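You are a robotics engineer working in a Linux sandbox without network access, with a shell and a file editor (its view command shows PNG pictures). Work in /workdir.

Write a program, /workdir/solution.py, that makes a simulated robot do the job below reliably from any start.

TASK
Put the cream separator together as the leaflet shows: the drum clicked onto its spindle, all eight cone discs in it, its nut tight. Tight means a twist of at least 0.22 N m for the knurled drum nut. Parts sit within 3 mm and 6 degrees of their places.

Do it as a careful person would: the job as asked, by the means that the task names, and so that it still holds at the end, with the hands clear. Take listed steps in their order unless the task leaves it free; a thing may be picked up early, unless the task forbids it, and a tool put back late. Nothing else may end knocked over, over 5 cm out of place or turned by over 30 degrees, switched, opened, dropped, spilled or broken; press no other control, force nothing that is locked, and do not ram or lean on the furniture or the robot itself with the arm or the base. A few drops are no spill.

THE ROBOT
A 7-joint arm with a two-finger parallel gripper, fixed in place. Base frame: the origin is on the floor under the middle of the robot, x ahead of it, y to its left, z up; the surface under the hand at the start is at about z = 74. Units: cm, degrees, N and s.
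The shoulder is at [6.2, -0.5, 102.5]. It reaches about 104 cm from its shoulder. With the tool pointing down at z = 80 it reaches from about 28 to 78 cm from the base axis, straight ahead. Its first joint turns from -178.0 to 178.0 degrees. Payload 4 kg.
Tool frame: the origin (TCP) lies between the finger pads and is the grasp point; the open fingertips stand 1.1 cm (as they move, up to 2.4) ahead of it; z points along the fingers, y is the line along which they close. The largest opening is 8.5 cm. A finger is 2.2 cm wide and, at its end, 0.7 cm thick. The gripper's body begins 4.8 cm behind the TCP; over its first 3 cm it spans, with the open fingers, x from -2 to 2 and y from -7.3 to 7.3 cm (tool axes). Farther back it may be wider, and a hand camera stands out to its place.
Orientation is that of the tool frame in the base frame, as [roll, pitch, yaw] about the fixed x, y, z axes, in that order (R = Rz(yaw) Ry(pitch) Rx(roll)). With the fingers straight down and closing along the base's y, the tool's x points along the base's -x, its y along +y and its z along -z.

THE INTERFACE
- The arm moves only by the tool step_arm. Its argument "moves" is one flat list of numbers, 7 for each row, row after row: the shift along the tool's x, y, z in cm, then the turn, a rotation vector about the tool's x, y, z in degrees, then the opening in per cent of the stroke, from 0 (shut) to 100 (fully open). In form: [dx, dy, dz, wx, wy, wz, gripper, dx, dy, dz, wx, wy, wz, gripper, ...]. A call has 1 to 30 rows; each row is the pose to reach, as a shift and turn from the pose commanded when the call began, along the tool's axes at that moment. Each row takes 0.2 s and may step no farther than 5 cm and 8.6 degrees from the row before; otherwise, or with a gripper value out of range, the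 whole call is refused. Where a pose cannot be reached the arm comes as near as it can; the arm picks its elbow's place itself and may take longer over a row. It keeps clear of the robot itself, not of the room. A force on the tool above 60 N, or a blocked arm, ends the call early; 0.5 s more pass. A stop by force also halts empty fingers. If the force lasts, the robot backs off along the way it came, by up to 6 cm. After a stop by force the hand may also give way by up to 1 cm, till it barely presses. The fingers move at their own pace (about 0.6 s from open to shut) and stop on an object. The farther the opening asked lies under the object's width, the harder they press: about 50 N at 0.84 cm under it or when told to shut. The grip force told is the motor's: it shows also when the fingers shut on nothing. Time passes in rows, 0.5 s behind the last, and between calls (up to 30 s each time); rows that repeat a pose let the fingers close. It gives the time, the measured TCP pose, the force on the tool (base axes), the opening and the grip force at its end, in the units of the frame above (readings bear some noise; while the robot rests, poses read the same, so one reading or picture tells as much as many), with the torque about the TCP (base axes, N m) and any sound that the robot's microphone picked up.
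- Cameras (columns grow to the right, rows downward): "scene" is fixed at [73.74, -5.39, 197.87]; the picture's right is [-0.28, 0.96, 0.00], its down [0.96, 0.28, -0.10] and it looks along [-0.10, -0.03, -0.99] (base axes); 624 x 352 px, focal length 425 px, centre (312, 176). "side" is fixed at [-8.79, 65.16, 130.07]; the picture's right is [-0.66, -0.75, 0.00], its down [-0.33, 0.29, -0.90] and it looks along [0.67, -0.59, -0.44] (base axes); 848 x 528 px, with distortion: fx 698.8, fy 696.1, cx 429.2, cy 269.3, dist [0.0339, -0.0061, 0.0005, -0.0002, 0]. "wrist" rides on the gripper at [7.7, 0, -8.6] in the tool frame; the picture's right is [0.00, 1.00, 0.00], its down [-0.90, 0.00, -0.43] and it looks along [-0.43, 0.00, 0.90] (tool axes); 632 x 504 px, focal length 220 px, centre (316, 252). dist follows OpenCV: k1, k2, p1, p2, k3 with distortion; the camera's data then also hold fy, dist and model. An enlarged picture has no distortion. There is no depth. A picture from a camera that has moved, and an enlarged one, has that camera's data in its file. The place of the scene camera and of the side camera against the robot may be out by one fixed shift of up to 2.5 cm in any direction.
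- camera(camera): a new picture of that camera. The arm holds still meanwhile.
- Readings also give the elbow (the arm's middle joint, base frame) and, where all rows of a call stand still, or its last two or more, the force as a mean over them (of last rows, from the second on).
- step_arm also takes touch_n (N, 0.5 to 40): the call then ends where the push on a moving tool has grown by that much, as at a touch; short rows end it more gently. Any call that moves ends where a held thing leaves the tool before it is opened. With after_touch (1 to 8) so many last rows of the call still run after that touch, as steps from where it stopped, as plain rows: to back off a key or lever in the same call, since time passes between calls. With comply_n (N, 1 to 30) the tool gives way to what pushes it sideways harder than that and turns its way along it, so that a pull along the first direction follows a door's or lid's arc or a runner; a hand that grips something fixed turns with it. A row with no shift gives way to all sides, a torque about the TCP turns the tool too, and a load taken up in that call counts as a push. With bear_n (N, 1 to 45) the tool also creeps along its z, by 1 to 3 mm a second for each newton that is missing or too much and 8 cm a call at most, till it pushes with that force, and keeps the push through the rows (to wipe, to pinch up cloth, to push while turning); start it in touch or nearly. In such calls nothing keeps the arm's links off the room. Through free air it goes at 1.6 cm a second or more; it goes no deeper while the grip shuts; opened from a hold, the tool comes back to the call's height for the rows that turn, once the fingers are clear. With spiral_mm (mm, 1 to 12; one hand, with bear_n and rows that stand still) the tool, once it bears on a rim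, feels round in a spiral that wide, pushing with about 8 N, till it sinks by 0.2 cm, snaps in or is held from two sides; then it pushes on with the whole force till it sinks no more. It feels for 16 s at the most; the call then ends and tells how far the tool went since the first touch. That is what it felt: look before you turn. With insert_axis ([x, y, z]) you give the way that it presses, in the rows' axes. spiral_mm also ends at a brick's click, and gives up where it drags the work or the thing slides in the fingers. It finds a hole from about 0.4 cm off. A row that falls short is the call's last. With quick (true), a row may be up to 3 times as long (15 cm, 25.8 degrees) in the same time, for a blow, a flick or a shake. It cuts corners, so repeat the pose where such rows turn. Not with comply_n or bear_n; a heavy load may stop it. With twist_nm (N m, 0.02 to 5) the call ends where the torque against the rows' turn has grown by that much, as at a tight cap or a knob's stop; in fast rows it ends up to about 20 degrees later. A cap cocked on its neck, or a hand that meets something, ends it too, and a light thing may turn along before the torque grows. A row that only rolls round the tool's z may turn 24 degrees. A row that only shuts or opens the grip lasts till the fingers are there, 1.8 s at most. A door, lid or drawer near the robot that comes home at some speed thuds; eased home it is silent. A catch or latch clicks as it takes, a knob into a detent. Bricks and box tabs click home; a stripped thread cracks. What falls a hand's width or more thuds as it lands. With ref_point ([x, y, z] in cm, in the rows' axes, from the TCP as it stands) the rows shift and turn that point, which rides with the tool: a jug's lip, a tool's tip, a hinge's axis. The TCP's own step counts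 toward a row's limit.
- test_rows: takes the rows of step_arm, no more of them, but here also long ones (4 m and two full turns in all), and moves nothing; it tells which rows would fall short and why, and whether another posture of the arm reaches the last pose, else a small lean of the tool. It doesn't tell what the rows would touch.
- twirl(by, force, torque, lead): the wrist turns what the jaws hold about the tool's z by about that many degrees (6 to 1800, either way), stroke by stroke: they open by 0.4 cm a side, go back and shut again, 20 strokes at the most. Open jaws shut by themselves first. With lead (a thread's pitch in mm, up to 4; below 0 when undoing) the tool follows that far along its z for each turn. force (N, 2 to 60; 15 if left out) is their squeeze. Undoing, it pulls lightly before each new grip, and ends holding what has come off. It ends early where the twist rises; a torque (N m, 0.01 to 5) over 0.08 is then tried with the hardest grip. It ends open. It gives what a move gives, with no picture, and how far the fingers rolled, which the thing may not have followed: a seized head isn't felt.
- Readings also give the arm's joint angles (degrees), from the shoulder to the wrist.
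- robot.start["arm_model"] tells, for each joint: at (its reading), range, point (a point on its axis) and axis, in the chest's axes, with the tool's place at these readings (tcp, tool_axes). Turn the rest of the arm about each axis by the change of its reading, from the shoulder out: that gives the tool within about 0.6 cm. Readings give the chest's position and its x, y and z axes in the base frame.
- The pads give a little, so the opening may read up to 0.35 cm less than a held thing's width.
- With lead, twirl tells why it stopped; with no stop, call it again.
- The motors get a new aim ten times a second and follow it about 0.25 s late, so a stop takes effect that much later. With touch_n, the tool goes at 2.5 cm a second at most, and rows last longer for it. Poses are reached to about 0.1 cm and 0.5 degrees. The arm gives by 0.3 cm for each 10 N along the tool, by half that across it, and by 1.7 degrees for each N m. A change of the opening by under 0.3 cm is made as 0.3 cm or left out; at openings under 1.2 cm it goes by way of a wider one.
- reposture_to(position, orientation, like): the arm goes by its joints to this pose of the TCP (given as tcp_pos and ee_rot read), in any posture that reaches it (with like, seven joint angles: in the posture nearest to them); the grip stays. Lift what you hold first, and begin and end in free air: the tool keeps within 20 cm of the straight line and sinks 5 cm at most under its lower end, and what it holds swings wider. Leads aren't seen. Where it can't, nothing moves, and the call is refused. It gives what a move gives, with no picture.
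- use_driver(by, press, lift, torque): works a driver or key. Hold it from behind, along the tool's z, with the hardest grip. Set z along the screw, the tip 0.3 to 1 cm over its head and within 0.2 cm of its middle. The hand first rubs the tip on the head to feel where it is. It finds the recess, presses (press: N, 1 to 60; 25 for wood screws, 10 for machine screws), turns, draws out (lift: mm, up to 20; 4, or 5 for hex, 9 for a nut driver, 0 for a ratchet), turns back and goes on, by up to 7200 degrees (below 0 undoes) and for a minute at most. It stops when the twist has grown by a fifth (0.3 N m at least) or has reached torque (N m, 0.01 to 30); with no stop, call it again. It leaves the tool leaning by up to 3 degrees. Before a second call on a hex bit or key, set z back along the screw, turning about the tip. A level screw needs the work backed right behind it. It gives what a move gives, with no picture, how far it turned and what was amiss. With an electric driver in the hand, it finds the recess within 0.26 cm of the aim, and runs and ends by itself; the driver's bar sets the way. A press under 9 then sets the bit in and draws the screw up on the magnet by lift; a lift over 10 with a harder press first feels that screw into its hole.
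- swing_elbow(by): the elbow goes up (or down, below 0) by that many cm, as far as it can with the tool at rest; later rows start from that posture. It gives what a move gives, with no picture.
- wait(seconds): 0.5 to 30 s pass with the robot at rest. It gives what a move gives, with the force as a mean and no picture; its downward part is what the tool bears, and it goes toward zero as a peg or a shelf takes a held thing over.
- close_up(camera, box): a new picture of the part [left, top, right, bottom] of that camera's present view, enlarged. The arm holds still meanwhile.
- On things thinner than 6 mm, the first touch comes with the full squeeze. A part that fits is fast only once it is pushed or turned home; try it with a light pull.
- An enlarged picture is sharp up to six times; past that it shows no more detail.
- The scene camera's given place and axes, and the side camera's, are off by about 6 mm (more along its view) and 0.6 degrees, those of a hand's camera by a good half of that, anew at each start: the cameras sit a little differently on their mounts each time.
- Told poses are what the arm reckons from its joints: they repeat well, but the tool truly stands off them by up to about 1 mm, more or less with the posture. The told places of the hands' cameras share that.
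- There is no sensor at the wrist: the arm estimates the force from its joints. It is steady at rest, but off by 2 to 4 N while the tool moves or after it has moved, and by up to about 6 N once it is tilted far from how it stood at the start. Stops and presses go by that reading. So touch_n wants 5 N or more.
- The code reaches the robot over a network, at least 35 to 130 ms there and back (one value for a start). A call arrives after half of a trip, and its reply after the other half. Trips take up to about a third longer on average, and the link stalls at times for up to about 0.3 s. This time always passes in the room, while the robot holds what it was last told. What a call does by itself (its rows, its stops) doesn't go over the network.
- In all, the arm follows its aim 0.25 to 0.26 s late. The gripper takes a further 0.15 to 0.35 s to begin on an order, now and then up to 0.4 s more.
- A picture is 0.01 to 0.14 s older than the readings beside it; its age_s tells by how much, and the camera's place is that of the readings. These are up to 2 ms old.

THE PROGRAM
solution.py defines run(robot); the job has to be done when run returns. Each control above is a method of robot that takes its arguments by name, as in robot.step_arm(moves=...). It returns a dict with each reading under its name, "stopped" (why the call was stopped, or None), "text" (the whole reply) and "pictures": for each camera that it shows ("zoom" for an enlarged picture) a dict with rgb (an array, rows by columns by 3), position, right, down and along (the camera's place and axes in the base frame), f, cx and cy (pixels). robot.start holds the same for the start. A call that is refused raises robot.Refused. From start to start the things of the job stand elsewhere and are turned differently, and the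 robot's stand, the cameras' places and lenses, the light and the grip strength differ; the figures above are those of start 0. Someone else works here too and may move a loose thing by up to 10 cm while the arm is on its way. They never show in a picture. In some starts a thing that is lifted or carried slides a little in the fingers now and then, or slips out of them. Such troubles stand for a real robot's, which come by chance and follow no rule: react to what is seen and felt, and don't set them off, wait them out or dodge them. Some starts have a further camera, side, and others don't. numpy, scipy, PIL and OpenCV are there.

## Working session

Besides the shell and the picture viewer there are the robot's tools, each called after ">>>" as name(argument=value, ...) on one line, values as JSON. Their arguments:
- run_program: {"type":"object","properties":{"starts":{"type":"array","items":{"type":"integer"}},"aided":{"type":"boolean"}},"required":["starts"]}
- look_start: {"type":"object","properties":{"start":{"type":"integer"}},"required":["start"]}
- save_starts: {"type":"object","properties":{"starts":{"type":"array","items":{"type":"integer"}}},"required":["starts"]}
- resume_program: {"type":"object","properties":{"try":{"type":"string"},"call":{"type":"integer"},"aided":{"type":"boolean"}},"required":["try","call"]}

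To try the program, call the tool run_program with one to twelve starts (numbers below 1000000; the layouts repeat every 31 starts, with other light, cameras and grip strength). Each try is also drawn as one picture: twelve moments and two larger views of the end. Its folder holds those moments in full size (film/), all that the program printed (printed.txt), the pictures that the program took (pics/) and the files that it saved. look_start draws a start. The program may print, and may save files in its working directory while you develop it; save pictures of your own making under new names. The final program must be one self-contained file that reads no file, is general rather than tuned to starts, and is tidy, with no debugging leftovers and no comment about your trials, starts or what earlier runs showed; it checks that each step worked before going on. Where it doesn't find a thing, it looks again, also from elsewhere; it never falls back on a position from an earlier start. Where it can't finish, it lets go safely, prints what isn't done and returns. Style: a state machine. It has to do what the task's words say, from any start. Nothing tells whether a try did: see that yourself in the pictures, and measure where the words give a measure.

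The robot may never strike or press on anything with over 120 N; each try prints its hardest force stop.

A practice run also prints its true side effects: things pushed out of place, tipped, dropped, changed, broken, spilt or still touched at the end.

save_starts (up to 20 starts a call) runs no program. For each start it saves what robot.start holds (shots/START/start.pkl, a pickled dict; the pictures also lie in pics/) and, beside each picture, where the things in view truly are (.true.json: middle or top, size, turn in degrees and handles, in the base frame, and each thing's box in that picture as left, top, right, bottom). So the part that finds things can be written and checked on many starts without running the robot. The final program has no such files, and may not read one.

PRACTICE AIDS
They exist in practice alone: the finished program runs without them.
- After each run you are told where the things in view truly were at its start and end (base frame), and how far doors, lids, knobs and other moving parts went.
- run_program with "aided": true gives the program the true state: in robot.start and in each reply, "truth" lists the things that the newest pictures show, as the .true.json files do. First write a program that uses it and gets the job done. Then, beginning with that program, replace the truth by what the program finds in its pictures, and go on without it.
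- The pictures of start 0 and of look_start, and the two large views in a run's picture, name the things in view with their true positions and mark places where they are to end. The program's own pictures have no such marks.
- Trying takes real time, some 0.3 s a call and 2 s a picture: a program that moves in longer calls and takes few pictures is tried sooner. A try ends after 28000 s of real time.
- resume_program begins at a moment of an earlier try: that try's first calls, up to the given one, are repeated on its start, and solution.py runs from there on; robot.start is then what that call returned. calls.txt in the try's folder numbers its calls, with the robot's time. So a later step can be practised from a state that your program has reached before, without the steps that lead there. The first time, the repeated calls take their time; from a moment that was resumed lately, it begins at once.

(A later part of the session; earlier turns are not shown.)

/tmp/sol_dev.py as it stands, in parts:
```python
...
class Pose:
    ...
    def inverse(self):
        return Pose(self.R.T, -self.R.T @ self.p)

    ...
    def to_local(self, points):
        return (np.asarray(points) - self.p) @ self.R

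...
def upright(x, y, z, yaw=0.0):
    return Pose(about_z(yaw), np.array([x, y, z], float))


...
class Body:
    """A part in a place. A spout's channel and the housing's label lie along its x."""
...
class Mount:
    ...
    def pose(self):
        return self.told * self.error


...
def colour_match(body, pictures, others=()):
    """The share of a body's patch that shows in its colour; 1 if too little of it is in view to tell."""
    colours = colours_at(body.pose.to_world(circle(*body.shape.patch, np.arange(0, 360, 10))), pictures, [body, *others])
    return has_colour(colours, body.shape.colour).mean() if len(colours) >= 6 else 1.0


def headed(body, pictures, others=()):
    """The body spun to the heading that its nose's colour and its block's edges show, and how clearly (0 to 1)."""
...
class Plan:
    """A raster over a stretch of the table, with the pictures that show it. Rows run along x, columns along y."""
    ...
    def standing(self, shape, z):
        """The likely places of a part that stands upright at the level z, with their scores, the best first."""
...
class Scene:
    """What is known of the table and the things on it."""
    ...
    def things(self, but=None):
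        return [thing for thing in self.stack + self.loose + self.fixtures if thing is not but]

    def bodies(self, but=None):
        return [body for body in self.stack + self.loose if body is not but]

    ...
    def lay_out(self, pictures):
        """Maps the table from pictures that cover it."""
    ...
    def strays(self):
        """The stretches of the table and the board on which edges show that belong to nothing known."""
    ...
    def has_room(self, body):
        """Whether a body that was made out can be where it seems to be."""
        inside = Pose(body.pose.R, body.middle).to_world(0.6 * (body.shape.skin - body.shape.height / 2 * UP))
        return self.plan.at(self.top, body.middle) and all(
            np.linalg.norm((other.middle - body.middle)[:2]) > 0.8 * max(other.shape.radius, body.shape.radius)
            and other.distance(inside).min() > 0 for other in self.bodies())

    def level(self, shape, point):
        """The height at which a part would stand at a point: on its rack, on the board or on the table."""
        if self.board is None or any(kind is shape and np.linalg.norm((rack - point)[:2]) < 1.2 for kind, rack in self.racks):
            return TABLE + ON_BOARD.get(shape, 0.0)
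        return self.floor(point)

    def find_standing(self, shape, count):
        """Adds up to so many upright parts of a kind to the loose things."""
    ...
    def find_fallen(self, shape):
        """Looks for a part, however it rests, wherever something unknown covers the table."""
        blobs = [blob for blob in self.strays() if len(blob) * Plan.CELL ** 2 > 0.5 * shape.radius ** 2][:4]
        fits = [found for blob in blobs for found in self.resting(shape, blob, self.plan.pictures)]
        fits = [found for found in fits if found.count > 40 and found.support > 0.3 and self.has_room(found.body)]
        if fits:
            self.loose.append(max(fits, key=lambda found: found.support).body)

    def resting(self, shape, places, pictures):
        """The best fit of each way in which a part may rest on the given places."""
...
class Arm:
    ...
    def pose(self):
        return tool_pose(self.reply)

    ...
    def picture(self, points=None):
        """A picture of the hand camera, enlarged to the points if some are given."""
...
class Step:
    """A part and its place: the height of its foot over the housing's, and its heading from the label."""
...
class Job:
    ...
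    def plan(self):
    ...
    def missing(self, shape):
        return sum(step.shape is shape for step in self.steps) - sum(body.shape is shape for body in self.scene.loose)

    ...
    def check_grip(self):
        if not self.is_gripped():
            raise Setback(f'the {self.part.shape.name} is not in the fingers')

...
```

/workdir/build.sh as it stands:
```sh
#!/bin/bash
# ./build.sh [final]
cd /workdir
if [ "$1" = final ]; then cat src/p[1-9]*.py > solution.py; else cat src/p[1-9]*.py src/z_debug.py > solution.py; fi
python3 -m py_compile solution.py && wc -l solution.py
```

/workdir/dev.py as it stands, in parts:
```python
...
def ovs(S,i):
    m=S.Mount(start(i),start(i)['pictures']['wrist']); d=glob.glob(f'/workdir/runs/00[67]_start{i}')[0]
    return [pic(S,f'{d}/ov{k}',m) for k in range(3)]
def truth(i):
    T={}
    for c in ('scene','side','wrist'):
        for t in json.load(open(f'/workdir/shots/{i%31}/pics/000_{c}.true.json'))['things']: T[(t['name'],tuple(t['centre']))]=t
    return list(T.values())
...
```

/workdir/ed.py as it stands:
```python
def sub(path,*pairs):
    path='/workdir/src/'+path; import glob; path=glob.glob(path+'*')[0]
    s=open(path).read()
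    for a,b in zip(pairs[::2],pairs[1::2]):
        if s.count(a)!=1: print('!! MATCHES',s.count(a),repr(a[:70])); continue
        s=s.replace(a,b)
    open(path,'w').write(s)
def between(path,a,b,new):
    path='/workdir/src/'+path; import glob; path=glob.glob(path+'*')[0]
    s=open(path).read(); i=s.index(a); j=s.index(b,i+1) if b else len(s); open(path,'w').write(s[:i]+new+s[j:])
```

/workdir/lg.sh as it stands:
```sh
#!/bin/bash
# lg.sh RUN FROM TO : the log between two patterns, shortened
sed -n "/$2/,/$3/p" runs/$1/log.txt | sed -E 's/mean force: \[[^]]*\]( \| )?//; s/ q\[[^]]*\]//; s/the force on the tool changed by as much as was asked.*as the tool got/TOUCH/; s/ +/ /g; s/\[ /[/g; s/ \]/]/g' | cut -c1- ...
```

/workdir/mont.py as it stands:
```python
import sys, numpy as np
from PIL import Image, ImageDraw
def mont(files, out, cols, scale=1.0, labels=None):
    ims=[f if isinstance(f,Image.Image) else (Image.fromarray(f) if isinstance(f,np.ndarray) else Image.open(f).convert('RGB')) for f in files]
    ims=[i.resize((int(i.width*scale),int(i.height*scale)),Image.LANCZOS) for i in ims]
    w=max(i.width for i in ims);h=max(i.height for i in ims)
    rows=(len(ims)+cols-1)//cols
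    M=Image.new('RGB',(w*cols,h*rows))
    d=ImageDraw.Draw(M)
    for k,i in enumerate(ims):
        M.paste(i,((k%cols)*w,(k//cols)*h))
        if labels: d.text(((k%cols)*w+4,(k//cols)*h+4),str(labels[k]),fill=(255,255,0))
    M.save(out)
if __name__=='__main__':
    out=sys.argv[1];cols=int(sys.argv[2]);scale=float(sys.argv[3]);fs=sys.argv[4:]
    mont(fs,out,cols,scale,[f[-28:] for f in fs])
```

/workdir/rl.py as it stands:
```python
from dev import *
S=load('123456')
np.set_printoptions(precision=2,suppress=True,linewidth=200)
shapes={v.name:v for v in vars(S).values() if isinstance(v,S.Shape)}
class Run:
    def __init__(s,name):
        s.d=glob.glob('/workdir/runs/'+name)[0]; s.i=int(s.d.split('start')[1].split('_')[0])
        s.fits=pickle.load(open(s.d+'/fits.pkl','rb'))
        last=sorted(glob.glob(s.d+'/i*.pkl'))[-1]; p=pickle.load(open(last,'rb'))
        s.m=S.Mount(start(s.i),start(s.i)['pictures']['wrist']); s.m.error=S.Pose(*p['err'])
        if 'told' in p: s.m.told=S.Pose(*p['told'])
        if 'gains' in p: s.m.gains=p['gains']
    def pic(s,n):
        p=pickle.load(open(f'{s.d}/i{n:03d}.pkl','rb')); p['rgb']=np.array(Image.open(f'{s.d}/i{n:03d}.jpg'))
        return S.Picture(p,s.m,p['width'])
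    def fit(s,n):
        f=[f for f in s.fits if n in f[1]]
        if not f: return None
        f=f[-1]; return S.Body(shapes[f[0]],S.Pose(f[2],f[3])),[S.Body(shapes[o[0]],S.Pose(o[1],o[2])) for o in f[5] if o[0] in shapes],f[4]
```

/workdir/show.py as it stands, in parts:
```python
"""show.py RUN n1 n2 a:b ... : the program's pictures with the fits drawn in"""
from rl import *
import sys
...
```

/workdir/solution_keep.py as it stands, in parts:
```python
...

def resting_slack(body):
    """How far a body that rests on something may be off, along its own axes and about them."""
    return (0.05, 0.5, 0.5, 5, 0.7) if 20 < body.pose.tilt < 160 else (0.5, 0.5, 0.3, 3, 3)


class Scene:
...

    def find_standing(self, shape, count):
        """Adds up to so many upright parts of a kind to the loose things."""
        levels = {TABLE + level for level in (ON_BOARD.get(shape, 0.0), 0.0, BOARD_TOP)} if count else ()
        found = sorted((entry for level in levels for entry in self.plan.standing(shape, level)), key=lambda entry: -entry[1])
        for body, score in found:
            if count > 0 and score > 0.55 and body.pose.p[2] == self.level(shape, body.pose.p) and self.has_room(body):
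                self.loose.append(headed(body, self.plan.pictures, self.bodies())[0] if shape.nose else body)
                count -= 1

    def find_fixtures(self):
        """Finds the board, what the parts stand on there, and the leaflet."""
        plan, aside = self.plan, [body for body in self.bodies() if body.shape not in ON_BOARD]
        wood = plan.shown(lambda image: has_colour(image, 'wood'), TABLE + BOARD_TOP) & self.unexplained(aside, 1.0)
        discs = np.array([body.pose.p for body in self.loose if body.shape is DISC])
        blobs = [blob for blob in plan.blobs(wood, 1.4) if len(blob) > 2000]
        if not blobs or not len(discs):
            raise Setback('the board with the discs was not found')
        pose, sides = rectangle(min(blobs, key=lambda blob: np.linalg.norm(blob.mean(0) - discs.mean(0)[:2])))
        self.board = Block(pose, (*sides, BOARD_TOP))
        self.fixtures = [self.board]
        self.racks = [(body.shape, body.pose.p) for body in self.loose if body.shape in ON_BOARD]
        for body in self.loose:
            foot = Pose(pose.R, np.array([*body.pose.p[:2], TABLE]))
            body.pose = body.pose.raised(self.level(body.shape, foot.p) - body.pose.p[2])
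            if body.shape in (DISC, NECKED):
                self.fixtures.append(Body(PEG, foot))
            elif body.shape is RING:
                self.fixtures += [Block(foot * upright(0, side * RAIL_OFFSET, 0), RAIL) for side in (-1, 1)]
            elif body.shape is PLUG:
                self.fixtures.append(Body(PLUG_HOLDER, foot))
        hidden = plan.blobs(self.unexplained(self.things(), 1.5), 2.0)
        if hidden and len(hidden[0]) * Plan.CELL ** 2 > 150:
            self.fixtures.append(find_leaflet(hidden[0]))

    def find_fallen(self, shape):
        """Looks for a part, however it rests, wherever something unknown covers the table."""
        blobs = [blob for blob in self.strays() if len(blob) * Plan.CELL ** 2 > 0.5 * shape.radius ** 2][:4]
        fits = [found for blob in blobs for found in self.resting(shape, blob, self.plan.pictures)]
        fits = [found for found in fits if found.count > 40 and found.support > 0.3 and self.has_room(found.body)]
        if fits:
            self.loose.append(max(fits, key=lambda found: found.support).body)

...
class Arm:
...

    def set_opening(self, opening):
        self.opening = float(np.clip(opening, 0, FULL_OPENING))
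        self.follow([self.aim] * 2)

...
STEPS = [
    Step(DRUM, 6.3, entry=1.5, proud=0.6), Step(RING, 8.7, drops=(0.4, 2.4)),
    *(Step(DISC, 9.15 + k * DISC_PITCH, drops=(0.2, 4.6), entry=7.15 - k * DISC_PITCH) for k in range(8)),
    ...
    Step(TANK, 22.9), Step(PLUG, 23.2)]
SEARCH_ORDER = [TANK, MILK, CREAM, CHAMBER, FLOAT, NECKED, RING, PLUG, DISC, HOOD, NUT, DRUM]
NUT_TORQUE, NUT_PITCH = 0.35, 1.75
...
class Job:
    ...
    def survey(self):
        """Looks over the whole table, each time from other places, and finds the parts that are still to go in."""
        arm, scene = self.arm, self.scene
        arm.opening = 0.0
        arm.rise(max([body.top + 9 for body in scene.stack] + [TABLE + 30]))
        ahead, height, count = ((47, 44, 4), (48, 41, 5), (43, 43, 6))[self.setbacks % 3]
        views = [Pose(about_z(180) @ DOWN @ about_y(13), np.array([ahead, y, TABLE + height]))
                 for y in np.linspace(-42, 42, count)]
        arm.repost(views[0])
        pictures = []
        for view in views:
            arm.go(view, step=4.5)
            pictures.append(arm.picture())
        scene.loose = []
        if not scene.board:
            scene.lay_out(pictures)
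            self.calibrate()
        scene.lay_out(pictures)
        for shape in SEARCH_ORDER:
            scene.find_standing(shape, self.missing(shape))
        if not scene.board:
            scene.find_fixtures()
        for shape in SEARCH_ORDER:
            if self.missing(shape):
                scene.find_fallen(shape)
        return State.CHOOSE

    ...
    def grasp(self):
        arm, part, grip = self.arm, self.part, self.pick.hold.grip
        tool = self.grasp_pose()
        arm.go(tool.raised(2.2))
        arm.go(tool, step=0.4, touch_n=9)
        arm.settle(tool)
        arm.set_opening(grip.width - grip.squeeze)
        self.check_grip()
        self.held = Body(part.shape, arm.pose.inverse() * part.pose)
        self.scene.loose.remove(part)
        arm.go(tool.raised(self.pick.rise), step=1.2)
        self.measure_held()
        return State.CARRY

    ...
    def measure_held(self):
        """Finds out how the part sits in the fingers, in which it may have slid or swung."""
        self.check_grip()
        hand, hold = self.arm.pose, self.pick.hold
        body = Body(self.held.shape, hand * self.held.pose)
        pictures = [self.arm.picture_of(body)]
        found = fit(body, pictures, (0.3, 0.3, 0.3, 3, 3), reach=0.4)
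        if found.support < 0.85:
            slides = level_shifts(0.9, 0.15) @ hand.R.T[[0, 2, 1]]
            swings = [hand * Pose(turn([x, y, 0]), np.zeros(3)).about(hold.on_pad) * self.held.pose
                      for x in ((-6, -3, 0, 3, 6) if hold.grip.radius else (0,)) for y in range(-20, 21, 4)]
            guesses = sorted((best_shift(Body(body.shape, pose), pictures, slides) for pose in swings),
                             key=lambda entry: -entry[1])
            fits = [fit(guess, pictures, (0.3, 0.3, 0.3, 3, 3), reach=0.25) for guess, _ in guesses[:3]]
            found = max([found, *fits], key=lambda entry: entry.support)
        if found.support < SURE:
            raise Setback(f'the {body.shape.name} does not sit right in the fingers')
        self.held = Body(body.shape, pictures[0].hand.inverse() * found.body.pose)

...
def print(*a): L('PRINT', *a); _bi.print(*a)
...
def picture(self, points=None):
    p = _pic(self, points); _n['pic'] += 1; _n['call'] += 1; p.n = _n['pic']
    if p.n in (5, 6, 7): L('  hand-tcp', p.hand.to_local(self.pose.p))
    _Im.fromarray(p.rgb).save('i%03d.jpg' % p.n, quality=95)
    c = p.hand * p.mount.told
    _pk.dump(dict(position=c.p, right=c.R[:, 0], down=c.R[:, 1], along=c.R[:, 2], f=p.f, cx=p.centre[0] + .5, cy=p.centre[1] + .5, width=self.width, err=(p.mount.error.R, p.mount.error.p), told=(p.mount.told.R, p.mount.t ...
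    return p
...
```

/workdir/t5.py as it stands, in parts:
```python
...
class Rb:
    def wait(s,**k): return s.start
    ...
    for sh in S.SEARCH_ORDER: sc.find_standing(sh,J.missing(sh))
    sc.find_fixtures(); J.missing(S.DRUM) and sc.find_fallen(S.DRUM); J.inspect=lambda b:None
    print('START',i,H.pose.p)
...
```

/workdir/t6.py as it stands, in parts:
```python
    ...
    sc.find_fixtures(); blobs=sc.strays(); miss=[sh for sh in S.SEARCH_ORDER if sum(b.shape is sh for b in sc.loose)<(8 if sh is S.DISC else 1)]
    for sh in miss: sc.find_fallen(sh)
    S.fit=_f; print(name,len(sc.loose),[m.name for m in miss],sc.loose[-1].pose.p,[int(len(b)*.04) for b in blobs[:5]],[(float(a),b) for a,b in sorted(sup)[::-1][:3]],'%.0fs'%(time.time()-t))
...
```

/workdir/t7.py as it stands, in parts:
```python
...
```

```bash
cd /workdir && python3 - <<'EOF'
from ed import *
between('p3','    def find_standing(self','    def find_fixtures', '''    def find_standing(self, shape, count):
        """Adds up to so many upright parts of a kind to the loose things."""
        levels = {TABLE + level for level in (ON_BOARD.get(shape, 0.0), 0.0, BOARD_TOP)} if count else ()
        guesses = sorted((entry for level in levels for entry in self.plan.standing(shape, level)), key=lambda entry: -entry[1])
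        for guess, score in guesses:
            if count > 0 and score > 0.45 and guess.pose.p[2] == self.level(shape, guess.pose.p) and self.has_room(guess):
                found = fit(guess, self.plan.pictures, (0.4, 0.4, 0.4, 1, 1), self.bodies())
                if found.support > 0.47:
                    body = Body(shape, upright(*found.body.pose.p[:2], guess.pose.p[2]))
                    self.loose.append(headed(body, self.plan.pictures, self.bodies())[0] if shape.nose else body)
                    count -= 1

''')
sub('p4','''    def set_opening(self, opening):''','''    def rest(self):
        """Lets the arm come to rest, so that its reading holds for the next picture."""
        self.reply = self.robot.wait(seconds=0.5)

    def set_opening(self, opening):''')
sub('p6','''        self.check_grip()
        hand, hold = self.arm.pose, self.pick.hold''','''        self.arm.rest()
        self.check_grip()
        hand, hold = self.arm.pose, self.pick.hold''',
'''            found = max([found, *fits], key=lambda entry: entry.support)
        if found.support < SURE:''','''            best = max(fits, key=lambda entry: entry.support)
            found = best if best.support > found.support + 0.15 else found
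        if found.support < (SURE if abs(hold.lean) < 45 else 0.35):''',
'pictures[0].hand.inverse() * found.body.pose','hand.inverse() * found.body.pose',
'Step(DRUM, 6.3, entry=1.5, proud=0.6), Step(RING, 8.7, drops=(0.4, 2.4))','Step(DRUM, 6.3, entry=1.5, proud=0.6), Step(RING, 8.55, drops=(0.55, 2.6))')
sub('z_debug',"    if p.n in (5, 6, 7): L('  hand-tcp', p.hand.to_local(self.pose.p))\n","")
EOF
cat > t8.py <<'EOF'
"""t8.py layouts : supports of the verified candidates"""
from rl import *
import sys
_f=S.fit; sup=[]
def f2(*a,**k): r=_f(*a,**k); sup.append((r.body.shape.name,round(r.support,2))); return r
for name in sys.argv[1:]:
    sc=S.Scene()
    if name.isdigit():
        ps=ovs(S,int(name)); sc.lay_out(ps); H=sc.plan.standing(S.HOUSING,74)[0][0]; sc.stack=[S.fit(H,ps,(1,1,.1,.01,.01),reach=.8,free_mount=True).body]
    else:
        n,a,b=(name.split(':')+[1,4])[:3]; R=Run(n); ps=[R.pic(n) for n in range(int(a),int(b)+1)]; sc.stack=[R.fit(5)[0]]
    sc.lay_out(ps); S.fit=f2; sup.clear(); t=time.time()
    for sh in S.SEARCH_ORDER: sc.find_standing(sh,8 if sh is S.DISC else 1)
    S.fit=_f; miss=[sh.name for sh in S.SEARCH_ORDER if sum(b.shape is sh for b in sc.loose)<(8 if sh is S.DISC else 1)]
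    print(name,miss,'%.0fs'%(time.time()-t),'low ok',[(n,float(s)) for n,s in sup if .47<s<.6],'high bad',[(n,float(s)) for n,s in sup if .36<s<=.47],len(sup),flush=True)
EOF
ls -d runs/00[67]* runs/01[1-4]* | tr '\n' ' '; (python3 t8.py 0 1 2 3 4 5 6 014_start14 014_start2 > /tmp/a.txt 2>&1 & python3 t8.py 7 8 9 10 11 12 13 014_start0 014_start0:22:27 > /tmp/b.txt 2>&1; wait); cat /tmp/a.txt /tmp/b.txt
```

```text
runs/006_start0 runs/006_start1 runs/007_start10 runs/007_start11 runs/007_start12 runs/007_start13 runs/007_start2 runs/007_start3 runs/007_start4 runs/007_start5 runs/007_start6 runs/007_start7 runs/007_start8 runs/007_start9 runs/011_start8 runs/012_start14 runs/012_start2 runs/012_start8 runs/013_start0 runs/013_start14 runs/013_start2 runs/014_start0 runs/014_start14 runs/014_start2 0 ['drum base'] 23s low ok [] high bad [] 18
1 ['drum base'] 22s low ok [] high bad [] 18
2 ['drum base'] 23s low ok [] high bad [] 18
3 ['drum base'] 23s low ok [] high bad [] 18
4 ['drum base'] 25s low ok [] high bad [] 18
5 ['drum base'] 25s low ok [] high bad [] 18
6 ['drum base'] 29s low ok [] high bad [] 18
014_start14 [] 33s low ok [] high bad [] 19
014_start2 ['drum base'] 32s low ok [] high bad [] 18
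7 ['drum base'] 22s low ok [] high bad [] 18
8 [] 22s low ok [] high bad [] 19
9 ['drum base'] 24s low ok [] high bad [] 18
10 ['drum base'] 22s low ok [] high bad [] 18
11 ['float', 'drum base'] 28s low ok [] high bad [('float', 0.42), ('float', 0.4)] 21
12 ['drum base'] 31s low ok [] high bad [] 18
13 ['drum base'] 27s low ok [] high bad [] 18
014_start0 ['drum base'] 37s low ok [('milk tank', 0.5)] high bad [] 20
014_start0:22:27 ['drum base'] 49s low ok [] high bad [] 18
```

```bash
cd /workdir && python3 t7.py 11 | grep " float "; python3 - <<'EOF'
from dev import *
for i in range(31):
    T=truth(i); f=[t for t in T if t['name']=='float'][:1]
    print(i,[(t['centre'],t['tilt']) for t in f if abs(t['centre'][2]-75.1)>.05 or t['tilt']>0], end='; ')
print([t for t in truth(11) if t['name']=='float'])
EOF
```

```text
   float chamber (34 -29 0) 0.80/0.78/1.0
   float (55 51 0) 0.83/0.40/0.6 (30 51 0) 0.72/0.34/1.0 (59 40 0) 0.59/0.41/0.4
0 []; 1 []; 2 []; 3 []; 4 []; 5 []; 6 []; 7 []; 8 []; 9 []; 10 [([69.8, 19.7, 75.6], 13)]; 11 []; 12 []; 13 [([74.9, 13.8, 75.9], 0)]; 14 []; 15 []; 16 []; 17 []; 18 []; 19 []; 20 []; 21 []; 22 []; 23 []; 24 []; 25 []; 26 []; 27 []; 28 []; 29 [([62.1, 10.0, 75.9], 0)]; 30 []; [{'name': 'float', 'centre': [29.6, 52.7, 75.1], 'size': [4.8, 4.8, 2.2], 'yaw': -148.0, 'tilt': 0, 'foot_top_z': [74.0, 76.2], 'box': [619, 74, 632, 104]}]
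```

```bash
cd /workdir && python3 - <<'EOF'
from ed import *
between('p3','    def find_fallen(self','    def resting', '''    def find_fallen(self, shapes):
        """Looks for these parts, however they rest, wherever something unknown covers the table."""
        pictures, blobs = self.plan.pictures, self.strays()[:4] if shapes else []
        fits = [found for shape in set(shapes) for blob in blobs if len(blob) * Plan.CELL ** 2 > 0.5 * shape.radius ** 2
                for found in self.resting(shape, blob, pictures) if found.count > 40 and found.support > 0.3]
        for found in sorted(fits, key=lambda found: -found.support):
            body = found.body
            if body.shape in shapes and self.has_room(body) and colour_match(body, pictures, self.bodies()) > 0.3:
                self.loose.append(body)
                shapes.remove(body.shape)

''')
sub('p3','found.support > 0.47','found.support > 0.45')
sub('p6','''        for shape in SEARCH_ORDER:
            if self.missing(shape):
                scene.find_fallen(shape)
''','''        scene.find_fallen([shape for shape in SEARCH_ORDER for _ in range(self.missing(shape))])
''','[TANK, MILK, CREAM, CHAMBER, FLOAT, NECKED, RING, PLUG, DISC, HOOD, NUT, DRUM]','[TANK, MILK, CREAM, CHAMBER, NECKED, RING, FLOAT, PLUG, HOOD, NUT, DISC, DRUM]')
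EOF
sed -i 's/for sh in miss: sc.find_fallen(sh)/sc.find_fallen(list(miss))/' t6.py; sed -i 's/J.missing(S.DRUM) and sc.find_fallen(S.DRUM)/sc.find_fallen([S.DRUM]*J.missing(S.DRUM))/' t5.py; ./build.sh
```

```text
1707 solution.py
```

>>> run_program(starts=[14,8,2])

```text
start 14: the program ran to its end; ended at 1677 s after 881 calls; force stops 0; side effects: none; picture: runs/016_start14/film.png
truly, at the start (base frame, cm): rubber ring middle [64.9, 47.2, 76.0], turned -70.0 degrees; cone disc middle [45.3, 51.3, 77.1], turned -70.0 degrees; cone disc middle [48.2, 43.3, 77.1], turned -70.0 degrees; cone disc middle [51.1, 35.3, 77.1], turned -70.0 degrees; cone disc middle [54.0, 27.3, 77.1], turned -70.0 degrees; cone disc middle [53.3, 54.2, 77.1], turned -70.0 degrees; cone disc middle [56.2, 46.2, 77.1], turned -70.0 degrees; cone disc middle [59.1, 38.2, 77.1], turned -70.0 degrees; cone disc middle [62.0, 30.2, 77.1], turned -70.0 degrees; necked disc middle [61.3, 57.1, 77.8], turned -70.0 degrees; drum hood middle [44.1, -8.3, 78.4], turned 74.0 degrees; milk spout middle [71.5, 3.1, 78.2], turned 54.0 degrees; cream spout middle [72.1, -21.1, 75.8], turned 175.0 degrees; float chamber middle [52.0, -21.8, 75.9], turned -92.0 degrees; float middle [45.4, 16.9, 75.1], turned -119.0 degrees; milk tank middle [50.6, -44.6, 78.2], turned -111.0 degrees
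truly, at the end (base frame, cm): rubber ring middle [58.4, 12.3, 82.8], turned -175.0 degrees; cone disc middle [58.4, 12.2, 87.7], turned -100.0 degrees; cone disc middle [58.4, 12.2, 86.5], turned -96.0 degrees; cone disc middle [58.4, 12.2, 85.3], turned -86.0 degrees; cone disc middle [58.4, 12.2, 84.1], turned -88.0 degrees; cone disc middle [58.4, 12.2, 88.3], turned -99.0 degrees; cone disc middle [58.4, 12.2, 87.1], turned -98.0 degrees; cone disc middle [58.4, 12.2, 85.9], turned -86.0 degrees; cone disc middle [58.4, 12.2, 84.7], turned -87.0 degrees; necked disc middle [58.4, 12.2, 89.7], turned -99.0 degrees; drum hood middle [58.4, 12.2, 87.4], turned 104.0 degrees; milk spout middle [57.4, 13.8, 87.7], turned -149.0 degrees; cream spout middle [57.5, 10.4, 92.9], turned -29.0 degrees; float chamber middle [58.5, 12.1, 95.8], turned -43.0 degrees; float middle [58.4, 12.1, 95.3], turned 121.0 degrees; milk tank middle [58.5, 12.0, 101.1], turned -29.0 degrees
carry: the arm was stopped: stopped in row 6: the held thing left the tool; the commanded pose is now the measured one
grasp: the milk tank is not in the fingers
grasp: the milk tank is not in the fingers
set: the plug catches on its way down
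set: the plug catches on its way down
set: the plug catches on its way down
set: the plug catches on its way down
set: the plug catches on its way down
not done: plug

start 8: the program ran to its end; ended at 1128 s after 528 calls; force stops 0; side effects: none; picture: runs/016_start8/film.png
truly, at the start (base frame, cm): rubber ring middle [58.5, 31.5, 76.0], turned -84.0 degrees; cone disc middle [40.5, 40.2, 77.1], turned -84.0 degrees; cone disc middle [41.4, 31.7, 77.1], turned -84.0 degrees; cone disc middle [42.3, 23.3, 77.1], turned -84.0 degrees; cone disc middle [43.2, 14.8, 77.1], turned -84.0 degrees; cone disc middle [48.9, 41.1, 77.1], turned -84.0 degrees; cone disc middle [49.8, 32.6, 77.1], turned -84.0 degrees; cone disc middle [50.7, 24.2, 77.1], turned -84.0 degrees; cone disc middle [51.7, 15.7, 77.1], turned -84.0 degrees; necked disc middle [57.4, 42.0, 77.8], turned -84.0 degrees; drum hood middle [49.2, -17.7, 78.4], turned -105.0 degrees; milk spout middle [77.0, -3.8, 78.2], turned 23.0 degrees; cream spout middle [68.6, -26.9, 75.8], turned -134.0 degrees; float chamber middle [44.1, -31.8, 75.9], turned -80.0 degrees; float middle [71.5, 15.8, 75.1], turned 8.0 degrees; milk tank middle [49.1, -50.8, 78.2], turned -91.0 degrees
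truly, at the end (base frame, cm): rubber ring middle [58.3, 2.1, 82.8], turned -156.0 degrees; cone disc middle [58.4, 2.2, 88.4], turned -129.0 degrees; cone disc middle [58.4, 2.2, 87.1], turned -116.0 degrees; cone disc middle [58.4, 2.2, 86.0], turned -115.0 degrees; cone disc middle [58.4, 2.2, 84.7], turned -95.0 degrees; cone disc middle [58.4, 2.2, 87.7], turned -116.0 degrees; cone disc middle [58.4, 2.2, 86.5], turned -115.0 degrees; cone disc middle [58.4, 2.2, 85.3], turned -97.0 degrees; cone disc middle [58.4, 2.2, 84.1], turned -96.0 degrees; necked disc middle [58.4, 2.2, 89.8], turned -114.0 degrees; drum hood middle [58.4, 2.2, 87.4], turned -73.0 degrees; milk spout middle [57.5, 3.9, 87.7], turned -152.0 degrees; cream spout middle [57.4, 0.5, 92.9], turned -31.0 degrees; float chamber middle [58.4, 2.2, 95.8], turned -36.0 degrees; float middle [58.3, 2.2, 95.3], turned 8.0 degrees; milk tank middle [55.6, -43.7, 78.2], turned -89.0 degrees
grasp: the milk tank is not in the fingers
grasp: the milk tank is not in the fingers
grasp: the milk tank is not in the fingers
approach: the milk tank is not where it should be
grasp: the milk tank is not in the fingers
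not done: milk tank, plug

start 2: the program ran to its end; ended at 1170 s after 582 calls; force stops 0; side effects: none; picture: runs/016_start2/film.png
truly, at the start (base frame, cm): rubber ring middle [64.5, 28.0, 76.0], turned -86.0 degrees; cone disc middle [46.7, 37.2, 77.1], turned -86.0 degrees; cone disc middle [47.4, 28.7, 77.1], turned -86.0 degrees; cone disc middle [48.0, 20.3, 77.1], turned -86.0 degrees; cone disc middle [48.7, 11.8, 77.1], turned -86.0 degrees; cone disc middle [55.2, 37.9, 77.1], turned -86.0 degrees; cone disc middle [55.8, 29.4, 77.1], turned -86.0 degrees; cone disc middle [56.5, 20.9, 77.1], turned -86.0 degrees; cone disc middle [57.1, 12.4, 77.1], turned -86.0 degrees; necked disc middle [63.7, 38.5, 77.8], turned -86.0 degrees; drum hood middle [51.5, -25.6, 78.4], turned -105.0 degrees; milk spout middle [68.3, -20.5, 78.2], turned -89.0 degrees; cream spout middle [80.9, -37.4, 75.8], turned 80.0 degrees; float chamber middle [53.2, -39.3, 75.9], turned -90.0 degrees; float middle [76.0, 17.4, 75.1], turned -18.0 degrees; milk tank middle [60.3, -56.6, 78.2], turned -95.0 degrees
truly, at the end (base frame, cm): rubber ring middle [63.5, -2.8, 82.8], turned 173.0 degrees; cone disc middle [63.4, -2.8, 88.4], turned -131.0 degrees; cone disc middle [63.4, -2.8, 87.1], turned -123.0 degrees; cone disc middle [63.4, -2.8, 85.9], turned -98.0 degrees; cone disc middle [63.4, -2.8, 84.7], turned -107.0 degrees; cone disc middle [63.4, -2.8, 87.7], turned -119.0 degrees; cone disc middle [63.4, -2.8, 86.5], turned -123.0 degrees; cone disc middle [63.4, -2.8, 85.3], turned -100.0 degrees; cone disc middle [63.4, -2.8, 84.1], turned -104.0 degrees; necked disc middle [63.4, -2.8, 89.8], turned -116.0 degrees; drum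 hood middle [63.4, -2.9, 87.4], turned -75.0 degrees; milk spout middle [62.5, -1.1, 87.7], turned -151.0 degrees; cream spout middle [62.5, -4.6, 92.9], turned -28.0 degrees; float chamber middle [63.5, -2.9, 95.8], turned -60.0 degrees; float middle [63.5, -2.8, 95.3], turned -33.0 degrees; milk tank middle [58.2, -30.0, 78.2], turned -77.0 degrees
grasp: the milk tank is not in the fingers
grasp: the milk tank is not in the fingers
set: the milk tank does not sit right in the fingers
grasp: the milk tank is not in the fingers
grasp: the milk tank is not in the fingers
not done: milk tank, plug
```

```bash
cd /workdir && for r in 016_start14 016_start8 016_start2; do echo $r; grep -c TOUCH <(W=300 ./lg.sh $r "^CHOOSE cone" "^CHOOSE drum hood"); done; W=200 ./lg.sh 016_start14 "^CHOOSE milk tank" "^SURVEY" | sed -n 1,50p
```

```text
016_start14
9
016_start8
2
016_start2
0
CHOOSE milk tank (c453)
PLAN milk tank (c453)
 plan final=True side 120 lean 0 r-8 | [58.5 12.18 96.95] side 195 drop 0.0 rise 2.3 cost 0.3 0.3 cpu 0.2
APPROACH milk tank (c453)
 c454 t1033 step_26 p[55.77 -38.86 18.08] e[-0.07 -0.07 0.08] 0.1 F[-1 -2 0] w2.05/0 
 near milk tank i136 0.79
 c456 t1035 step_2 {'touch_n': 12} p[55.8 -38.77 13.84] e[-0.04 0.02 0.01] 0.2 F[-1 0 -1] w2.05/0 
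 fit milk tank i[137] sup 0.78 n167 p[50.7 -44.94 0.07] rel[-7.8 -57.12 0.02] moved[0.04 0.08 0.07] tilt 0.0
 c458 t1037 step_2 {'touch_n': 12} p[55.81 -38.8 10.4] e[-0.07 0.02 -0.01] 0.2 F[-1 2 -1] w2.05/0 
 fit milk tank i[137, 138] sup 0.74 n333 p[50.7 -44.91 0.1] rel[-7.8 -57.09 0.04] moved[0. 0.03 0.02] tilt 0.2
GRASP milk tank (c459)
 c460 t1038 step_1 p[55.81 -38.81 10.17] e[-0.06 -0.01 0.02] 0.3 F[-3 1 0] w2.05/0 
 c461 t1040 step_6 {'touch_n': 9} p[55.85 -38.85 7.97] e[-0.02 -0.05 0.02] 0.3 F[-3 0 -1] w2.05/0 
 c462 t1041 step_1 p[55.86 -38.85 7.98] e[-0.01 -0.05 0.03] 0.3 F[-3 0 -1] w2.05/0 
 c463 t1042 step_2 p[55.86 -38.83 7.97] e[-0. -0.01 0.01] 0.3 F[-2 0 -1] w0.45/36 
PRINT grasp: the milk tank is not in the fingers
RECOVER milk tank (c463)
 c464 t1044 step_2 p[55.87 -38.84 7.97] e[0.01 -0.02 0.01] 0.2 F[-1 -1 0] w2.08/0 
 c465 t1054 step_17 {'touch_n': 15} p[54.78 -37.99 32.74] e[-0.05 0.04 -0.01] 0.0 F[0 0 -1] w2.08/0 
SURVEY milk tank (c465)
CHOOSE milk tank (c477)
PLAN milk tank (c477)
 plan final=True side 120 lean 0 r-8 | [58.5 12.18 96.95] side 195 drop 0.0 rise 2.3 cost 0.3 0.3 cpu 0.2
APPROACH milk tank (c477)
 c478 t1078 step_30 p[67.87 -10.62 25.26] e[-0.04 0.03 -0.13] 0.2 F[0 -2 -1] w2.08/0 
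 c479 t1082 step_16 p[55.81 -38.77 17.82] e[-0.17 0.09 -0.18] 0.3 F[0 -1 -1] w2.08/0 
 near milk tank i144 0.78
 c481 t1085 step_2 {'touch_n': 12} p[56.03 -38.86 13.87] e[0.05 -0. 0.04] 0.2 F[-2 -1 -1] w2.08/0 
 fit milk tank i[145] sup 0.79 n167 p[50.8 -44.97 0.06] rel[-7.69 -57.15 0.] moved[0.1 0.02 0.06] tilt 0.1
 c483 t1087 step_2 {'touch_n': 12} p[55.98 -38.83 10.4] e[0. 0.02 -0.] 0.3 F[0 0 0] w2.08/0 
 fit milk tank i[145, 146] sup 0.76 n333 p[50.81 -44.98 0.06] rel[-7.69 -57.16 0.] moved[0. -0.01 0.] tilt 0.1
GRASP milk tank (c484)
 c485 t1088 step_1 p[56.02 -38.84 10.14] e[0.04 0.02 0.04] 0.2 F[0 -1 -2] w2.08/0 
 c486 t1090 step_6 {'touch_n': 9} p[55.95 -38.89 7.94] e[-0.03 -0.03 0.04] 0.4 F[-1 -1 -1] w2.08/0 
 c487 t1090 step_1 p[55.94 -38.88 7.92] e[-0.04 -0.02 0.02] 0.4 F[-1 -1 -1] w2.08/0 
 c488 t1092 step_2 p[55.92 -38.86 7.91] e[-0.05 0.01 0.] 0.2 F[-1 0 -1] w0.45/35 
PRINT grasp: the milk tank is not in the fingers
RECOVER milk tank (c488)
 c489 t1093 step_2 p[55.92 -38.86 7.91] e[-0.03 0. 0.] 0.1 F[-1 -1 -1] w2.08/0 
 c490 t1104 step_17 {'touch_n': 15} p[54.89 -37.99 32.71] e[0.05 0.03 -0.04] 0.1 F[-1 0 -1] w2.08/0 
SURVEY milk tank (c490)
CHOOSE milk tank (c504)
PLAN milk tank (c504)
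 plan final=True side 120 lean 0 r-8 | [58.5 12.18 96.95] side 195 drop 0.0 rise 2.3 cost 0.3 0.3 cpu 0.2
APPROACH milk tank (c504)
 c505 t1130 step_30 p[66.52 -13.64 24.51] e[0.03 0.05 -0.13] 0.4 F[-1 0 -1] w2.08/0 
 c506 t1133 step_13 p[56.09 -38.85 17.91] e[-0.04 0.11 -0.09] 0.1 F[-1 0 -1] w2.08/0 
 near milk tank i153 0.81
 c508 t1135 step_2 {'touch_n': 12} p[56.1 -38.84 13.73] e[-0.03 0.12 -0.1] 0.1 F[-1 -1 -1] w2.08/0 
 fit milk tank i[154] sup 0.84 n167 p[50.92 -45.05 0.07] rel[-7.58 -57.23 0.02] moved[0.06 0.05 0.07] tilt 0.1
```

```bash
cd /workdir && for r in 016_start14 016_start8 016_start2; do echo $r; grep -A6 "^GRASP milk tank" $r/../runs/$r/log.txt 2>/dev/null || grep -A7 "^GRASP milk tank" runs/$r/log.txt | grep -E "step_2 " | sed -E 's/ q\[[^]]*\]//; s/ +/ /g' | cut -c1-120; done
```

```text
016_start14
 c463 t1042 step_2 p[ 55.86 -38.83 7.97] e[-0. -0.01 0.01] 0.3 F[-2 0 -1] w0.45/36 mean force: [-2.15, 0.03, -0.5]
 c464 t1044 step_2 p[ 55.87 -38.84 7.97] e[ 0.01 -0.02 0.01] 0.2 F[-1 -1 0] w2.08/0 mean force: [-1.17, -0.64, -0.8]
 c488 t1092 step_2 p[ 55.92 -38.86 7.91] e[-0.05 0.01 0. ] 0.2 F[-1 0 -1] w0.45/35 mean force: [-1.27, -0.63, -0.53]
 c489 t1093 step_2 p[ 55.92 -38.86 7.91] e[-0.03 0. 0. ] 0.1 F[-1 -1 -1] w2.08/0 mean force: [-1.31, -0.79, -1.21]
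 c515 t1142 step_2 p[ 56.09 -38.88 7.96] e[-0.01 0.03 0.03] 0.2 F[-2 -1 0] w0.38/35 mean force: [-1.43, -0.65, -0.28]
016_start8
 c392 t913 step_2 p[ 53.97 -44.56 7.85] e[-0.03 0.02 -0.02] 0.1 F[2 1 2] w0.48/46 mean force: [1.25, 1.0, 1.85]
 c393 t914 step_2 p[ 54.04 -44.6 7.86] e[ 0.05 -0.02 -0. ] 0.1 F[1 1 0] w2.07/0 mean force: [0.73, 0.99, 0.64]
 c418 t965 step_2 p[ 54.07 -44.63 7.92] e[0.01 0.01 0.04] 0.1 F[0 2 1] w0.48/46 mean force: [-0.39, 1.8, 0.23]
 c445 t1018 step_2 p[ 54.1 -44.76 7.95] e[-0. -0. 0.01] 0.1 F[-2 2 3] w0.45/46 mean force: [-0.9, 1.16, 2.51]
 c446 t1019 step_2 p[ 54.1 -44.76 7.95] e[-0. -0. 0.01] 0.1 F[-1 1 1] w2.07/0 mean force: [-0.63, 1.56, 1.15]
 c488 t1112 step_2 p[ 49.09 -48.48 7.93] e[ 0.02 -0.01 0.05] 0.1 F[0 1 1] w0.48/46 mean force: [-0.38, 1.05, 1.75]
 c489 t1114 step_2 p[ 49.09 -48.47 7.93] e[0.01 0. 0.03] 0.1 F[0 2 0] w2.07/0 mean force: [0.1, 1.48, 0.47]
016_start2
 c431 t942 step_2 p[ 61.43 -48.58 7.85] e[-0.05 0.04 0.01] 0.4 F[ 0 -2 -1] w0.45/36 mean force: [0.79, -2.16, -1.07]
 c432 t943 step_2 p[ 61.41 -48.63 7.86] e[-0.06 -0.02 0.02] 0.4 F[ 1 -1 -1] w2.07/0 mean force: [0.75, -1.15, -0.96]
 c456 t990 step_2 p[ 61.53 -48.53 7.9 ] e[-0.02 0.06 0.04] 0.4 F[ 1 -2 -2] w0.45/36 mean force: [0.29, -1.87, -1.99]
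 c457 t991 step_2 p[ 61.49 -48.57 7.9 ] e[-0.05 0.01 0.03] 0.0 F[ 1 -1 -2] w2.07/0 mean force: [0.63, -1.35, -1.54]
 c482 t1039 step_2 p[ 61.59 -48.47 7.9 ] e[-0. 0.03 0.02] 0.4 F[ 3 -2 0] w0.39/36 mean force: [2.38, -2.73, -0.5]
 c512 t1106 step_2 p[ 61.62 -22.78 7.93] e[ 0.01 0.03 -0.04] 0.2 F[ 0 0 -2] w0.48/36 mean force: [0.24, -0.53, -2.35]
 c513 t1108 step_2 p[ 61.62 -22.78 7.93] e[ 0.01 0.02 -0.03] 0.1 F[ 0 -1 -2] w2.07/0 mean force: [0.42, -0.48, -2.07]
 c537 t1155 step_2 p[ 61.59 -22.69 7.93] e[-0.05 0.06 -0.01] 0.2 F[ 0 0 -1] w0.48/37 mean force: [0.23, -0.7, -2.38]
 c538 t1156 step_2 p[ 61.57 -22.82 7.9 ] e[-0.06 -0.09 -0.03] 0.1 F[ 0 -1 -3] w2.07/0 mean force: [0.02, -0.52, -2.56]
```

```bash
cd /workdir && W=200 ./lg.sh 016_start14 "c515 " "^RECOVER plug" | grep -v "^ c.*step_[12] p" | sed -n 1,62p; python3 -c "
from dev import *
print([t for t in truth(14) if t['name'] in('milk tank',)])"
```

```text
 c516 t1144 step_5 p[56.11 -38.97 13.94] e[0.01 -0.04 0.02] 0.2 F[-2 0 -4] w0.38/35 
 fit milk tank i[156] sup 0.66 n102 p[51.24 -45.09 5.87] rel[-7.26 -57.27 5.82] moved[0.21 0.04 -0.13] tilt 0.2
 fit milk tank i[156] sup 0.70 n111 p[51.22 -45.09 5.49] rel[-7.28 -57.28 5.44] moved[0.07 0.13 0.09] tilt 0.7
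 fit milk tank i[156] sup 0.49 n111 p[51.36 -45. 5.68] rel[-7.14 -57.19 5.62] moved[-0.04 -0.08 -0.06] tilt 2.5
 fit milk tank i[156] sup 0.48 n116 p[50.91 -44.96 5.18] rel[-7.59 -57.15 5.13] moved[0.14 -0.07 0.07] tilt 2.6
 held [0.21 -0.14 0.18] 0.1
CARRY milk tank (c517)
 c518 t1152 step_30 p[56.38 14.61 33.39] e[-0.06 -0.01 -0.01] 0.4 F[0 0 -3] w0.35/35 
 c519 t1153 step_4 p[53.79 18.56 33.23] e[-0.04 0.01 -0.02] 0.2 F[-2 0 -4] w0.35/34 
SET milk tank (c519)
 fit milk tank i[157] sup 0.65 n109 p[58.55 12.2 25.05] rel[0.05 0.02 25.] moved[0.06 0.02 -0.2] tilt 0.2
 fit milk tank i[157] sup 0.70 n113 p[58.58 12.18 24.82] rel[0.08 -0. 24.76] moved[0.08 0. 0.01] tilt 0.4
 fit milk tank i[157] sup 0.61 n109 p[58.44 12.49 25.01] rel[-0.05 0.31 24.95] moved[0.06 -0.1 -0.14] tilt 1.8
 fit milk tank i[157] sup 0.53 n108 p[58.87 12.01 24.76] rel[0.37 -0.18 24.71] moved[0.16 0.14 -0.02] tilt 3.2
 c522 t1160 step_15 {'touch_n': 6.5} p[53.65 18.61 31.39] e[-0.07 0.05 0.33] 0.3 F[0 1 -3] w0.35/34 stopped in row 15: TOUCH
 held [0.27 -0.12 0.39] 0.5
RELEASE milk tank (c522)
 c524 t1162 step_3 p[53.64 18.53 35.38] e[-0.01 -0.08 -0.01] 0.1 F[-2 -2 0] w2.08/0 
CHECK milk tank (c524)
 fit milk tank i[158] sup 0.78 n167 p[58.57 12.18 23.03] rel[0.07 -0. 22.98] moved[-0.03 -0. 0.08] tilt 0.4
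CHOOSE plug (c525)
PLAN plug (c525)
 plan final=True side 195 lean 16 r0 | [58.5 12.18 97.25] side 180 drop 0.0 rise 9.7 cost 0.7 0.7 cpu 0.2
APPROACH plug (c525)
 c526 t1167 step_19 p[70.19 33.06 18.04] e[0.09 0.01 0.04] 0.3 F[-1 -1 -2] w3.39/0 
 near plug i159 0.68
 c528 t1169 step_1 {'touch_n': 12} p[70.18 33.07 16.24] e[0.08 0.02 0.07] 0.3 F[-2 -1 -2] w3.39/0 
 fit plug i[160] sup 0.97 n77 p[70.35 33.21 0.79] rel[11.85 21.02 0.74] moved[0.05 -0.05 -0.01] tilt 0.3
 c530 t1171 step_2 {'touch_n': 12} p[70.02 33.04 12.65] e[0. 0.01 -0.01] 0.3 F[-2 0 -1] w3.39/0 
 fit plug i[160, 161] sup 0.98 n160 p[70.37 33.22 0.79] rel[11.87 21.03 0.74] moved[0.02 0.01 0.] tilt 0.3
GRASP plug (c531)
 c533 t1174 step_6 {'touch_n': 9} p[70.05 33. 10.22] e[0.04 -0.03 0.06] 0.5 F[-2 0 -1] w3.39/0 
 c536 t1178 step_6 p[69.97 33.02 16.18] e[-0.04 -0.01 0.02] 0.2 F[-2 -2 -2] w2.18/22 
 fit plug i[162] sup 0.94 n49 p[70.36 33.15 6.79] rel[11.86 20.96 6.74] moved[0.06 -0.06 -0.01] tilt 0.5
 held [0.02 0.09 0.03] 0.4
CARRY plug (c537)
 c538 t1184 step_23 p[58.16 12.01 42.27] e[-0.01 -0.12 -0.09] 0.3 F[-3 0 -1] w2.18/22 
SET plug (c538)
 fit plug i[163] sup 0.98 n52 p[58.52 12.12 32.93] rel[0.02 -0.06 32.87] moved[-0.02 0.01 0.03] tilt 0.2
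 c542 t1193 step_30 {'touch_n': 6.5} p[58.25 12.01 33.94] e[0.06 -0.1 1.06] 0.4 F[-1 -1 -2] w2.18/22 stopped in row 24: TOUCH
 c543 t1194 step_3 p[58.27 12.08 35.26] e[0.02 0.07 0.12] 0.3 F[-2 0 -1] w2.18/22 
 fit plug i[164] sup 0.92 n49 p[58.53 12.13 25.8] rel[0.03 -0.05 25.75] moved[-0. -0.02 -0.] tilt 0.3
 c548 t1200 step_16 {'touch_n': 6.5} p[58.19 12.1 34.03] e[0. -0. 1.45] 0.4 F[-2 0 -2] w2.18/22 stopped in row 8: TOUCH
 c549 t1201 step_3 p[58.2 12.1 35.22] e[0.01 0. -0.01] 0.1 F[-1 0 -2] w2.18/23 
 fit plug i[165] sup 0.90 n52 p[58.52 12.15 25.84] rel[0.03 -0.03 25.78] moved[-0.02 0.01 0.01] tilt 0.2
 c552 t1205 step_16 {'touch_n': 6.5} p[58.32 12.04 33.9] e[-0.01 -0.05 1.29] 0.4 F[-1 -1 0] w2.18/22 stopped in row 7: TOUCH
 c553 t1206 step_3 p[58.32 12.09 35.06] e[0. 0.05 -0.04] 0.2 F[-3 1 -2] w2.18/22 
 fit plug i[166] sup 0.90 n50 p[58.61 12.2 25.7] rel[0.12 0.01 25.65] moved[0.04 0. -0.02] tilt 0.3
 c556 t1211 step_16 {'touch_n': 6.5} p[58.07 12.07 33.95] e[0.03 -0.01 1.36] 0.3 F[-2 -2 -2] w2.18/22 stopped in row 9: TOUCH
 c557 t1212 step_3 p[58.09 12.12 35.25] e[0.02 0.05 0.1] 0.1 F[-2 -1 -1] w2.18/22 
 fit plug i[167] sup 0.92 n50 p[58.43 12.25 25.84] rel[-0.07 0.07 25.79] moved[-0.03 0. 0.02] tilt 0.2
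 c560 t1217 step_16 {'touch_n': 6.5} p[58.23 12.15 33.72] e[0.03 -0.02 1.13] 0.4 F[0 -1 -2] w2.18/22 stopped in row 12: TOUCH
 c561 t1218 step_3 p[58.25 12.21 34.98] e[0.02 0.06 0.06] 0.0 F[-1 -1 -2] w2.18/22 
 fit plug i[168] sup 0.92 n50 p[58.49 12.22 25.57] rel[-0.01 0.03 25.52] moved[-0.02 -0.08 -0.01] tilt 0.7
 c564 t1224 step_17 {'touch_n': 6.5} p[58.14 12.03 33.6] e[-0.03 0.06 1.02] 0.4 F[-1 0 -1] w2.18/22 stopped in row 14: TOUCH
 c565 t1225 step_3 p[58.19 12.02 34.87] e[0.05 -0.01 0.07] 0.1 F[-1 -1 0] w2.18/22 
PRINT set: the plug catches on its way down
RECOVER plug (c565)
[{'name': 'milk tank', 'centre': [50.6, -44.6, 78.2], 'size': [16.5, 16.5, 8.5], 'yaw': -111.0, 'tilt': 0, 'foot_top_z': [74.0, 82.5], 'box': [0, 279, 58, 347]}]
```

```bash
cd /workdir && python3 show.py 016_start14 138 157 158 161 163 164 && cp v/a.png v/b.png && python3 - <<'EOF'
from PIL import Image
import glob
print(sorted(glob.glob('/workdir/runs/016_start14/film/*'))[-3:]); print(glob.glob('/workdir/v/leaf*'), glob.glob('/workdir/*leaf*'))
EOF
```

```text
['/workdir/runs/016_start14/film/09_1264s.png', '/workdir/runs/016_start14/film/10_1476s.png', '/workdir/runs/016_start14/film/11_1677s.png']
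[] []
```

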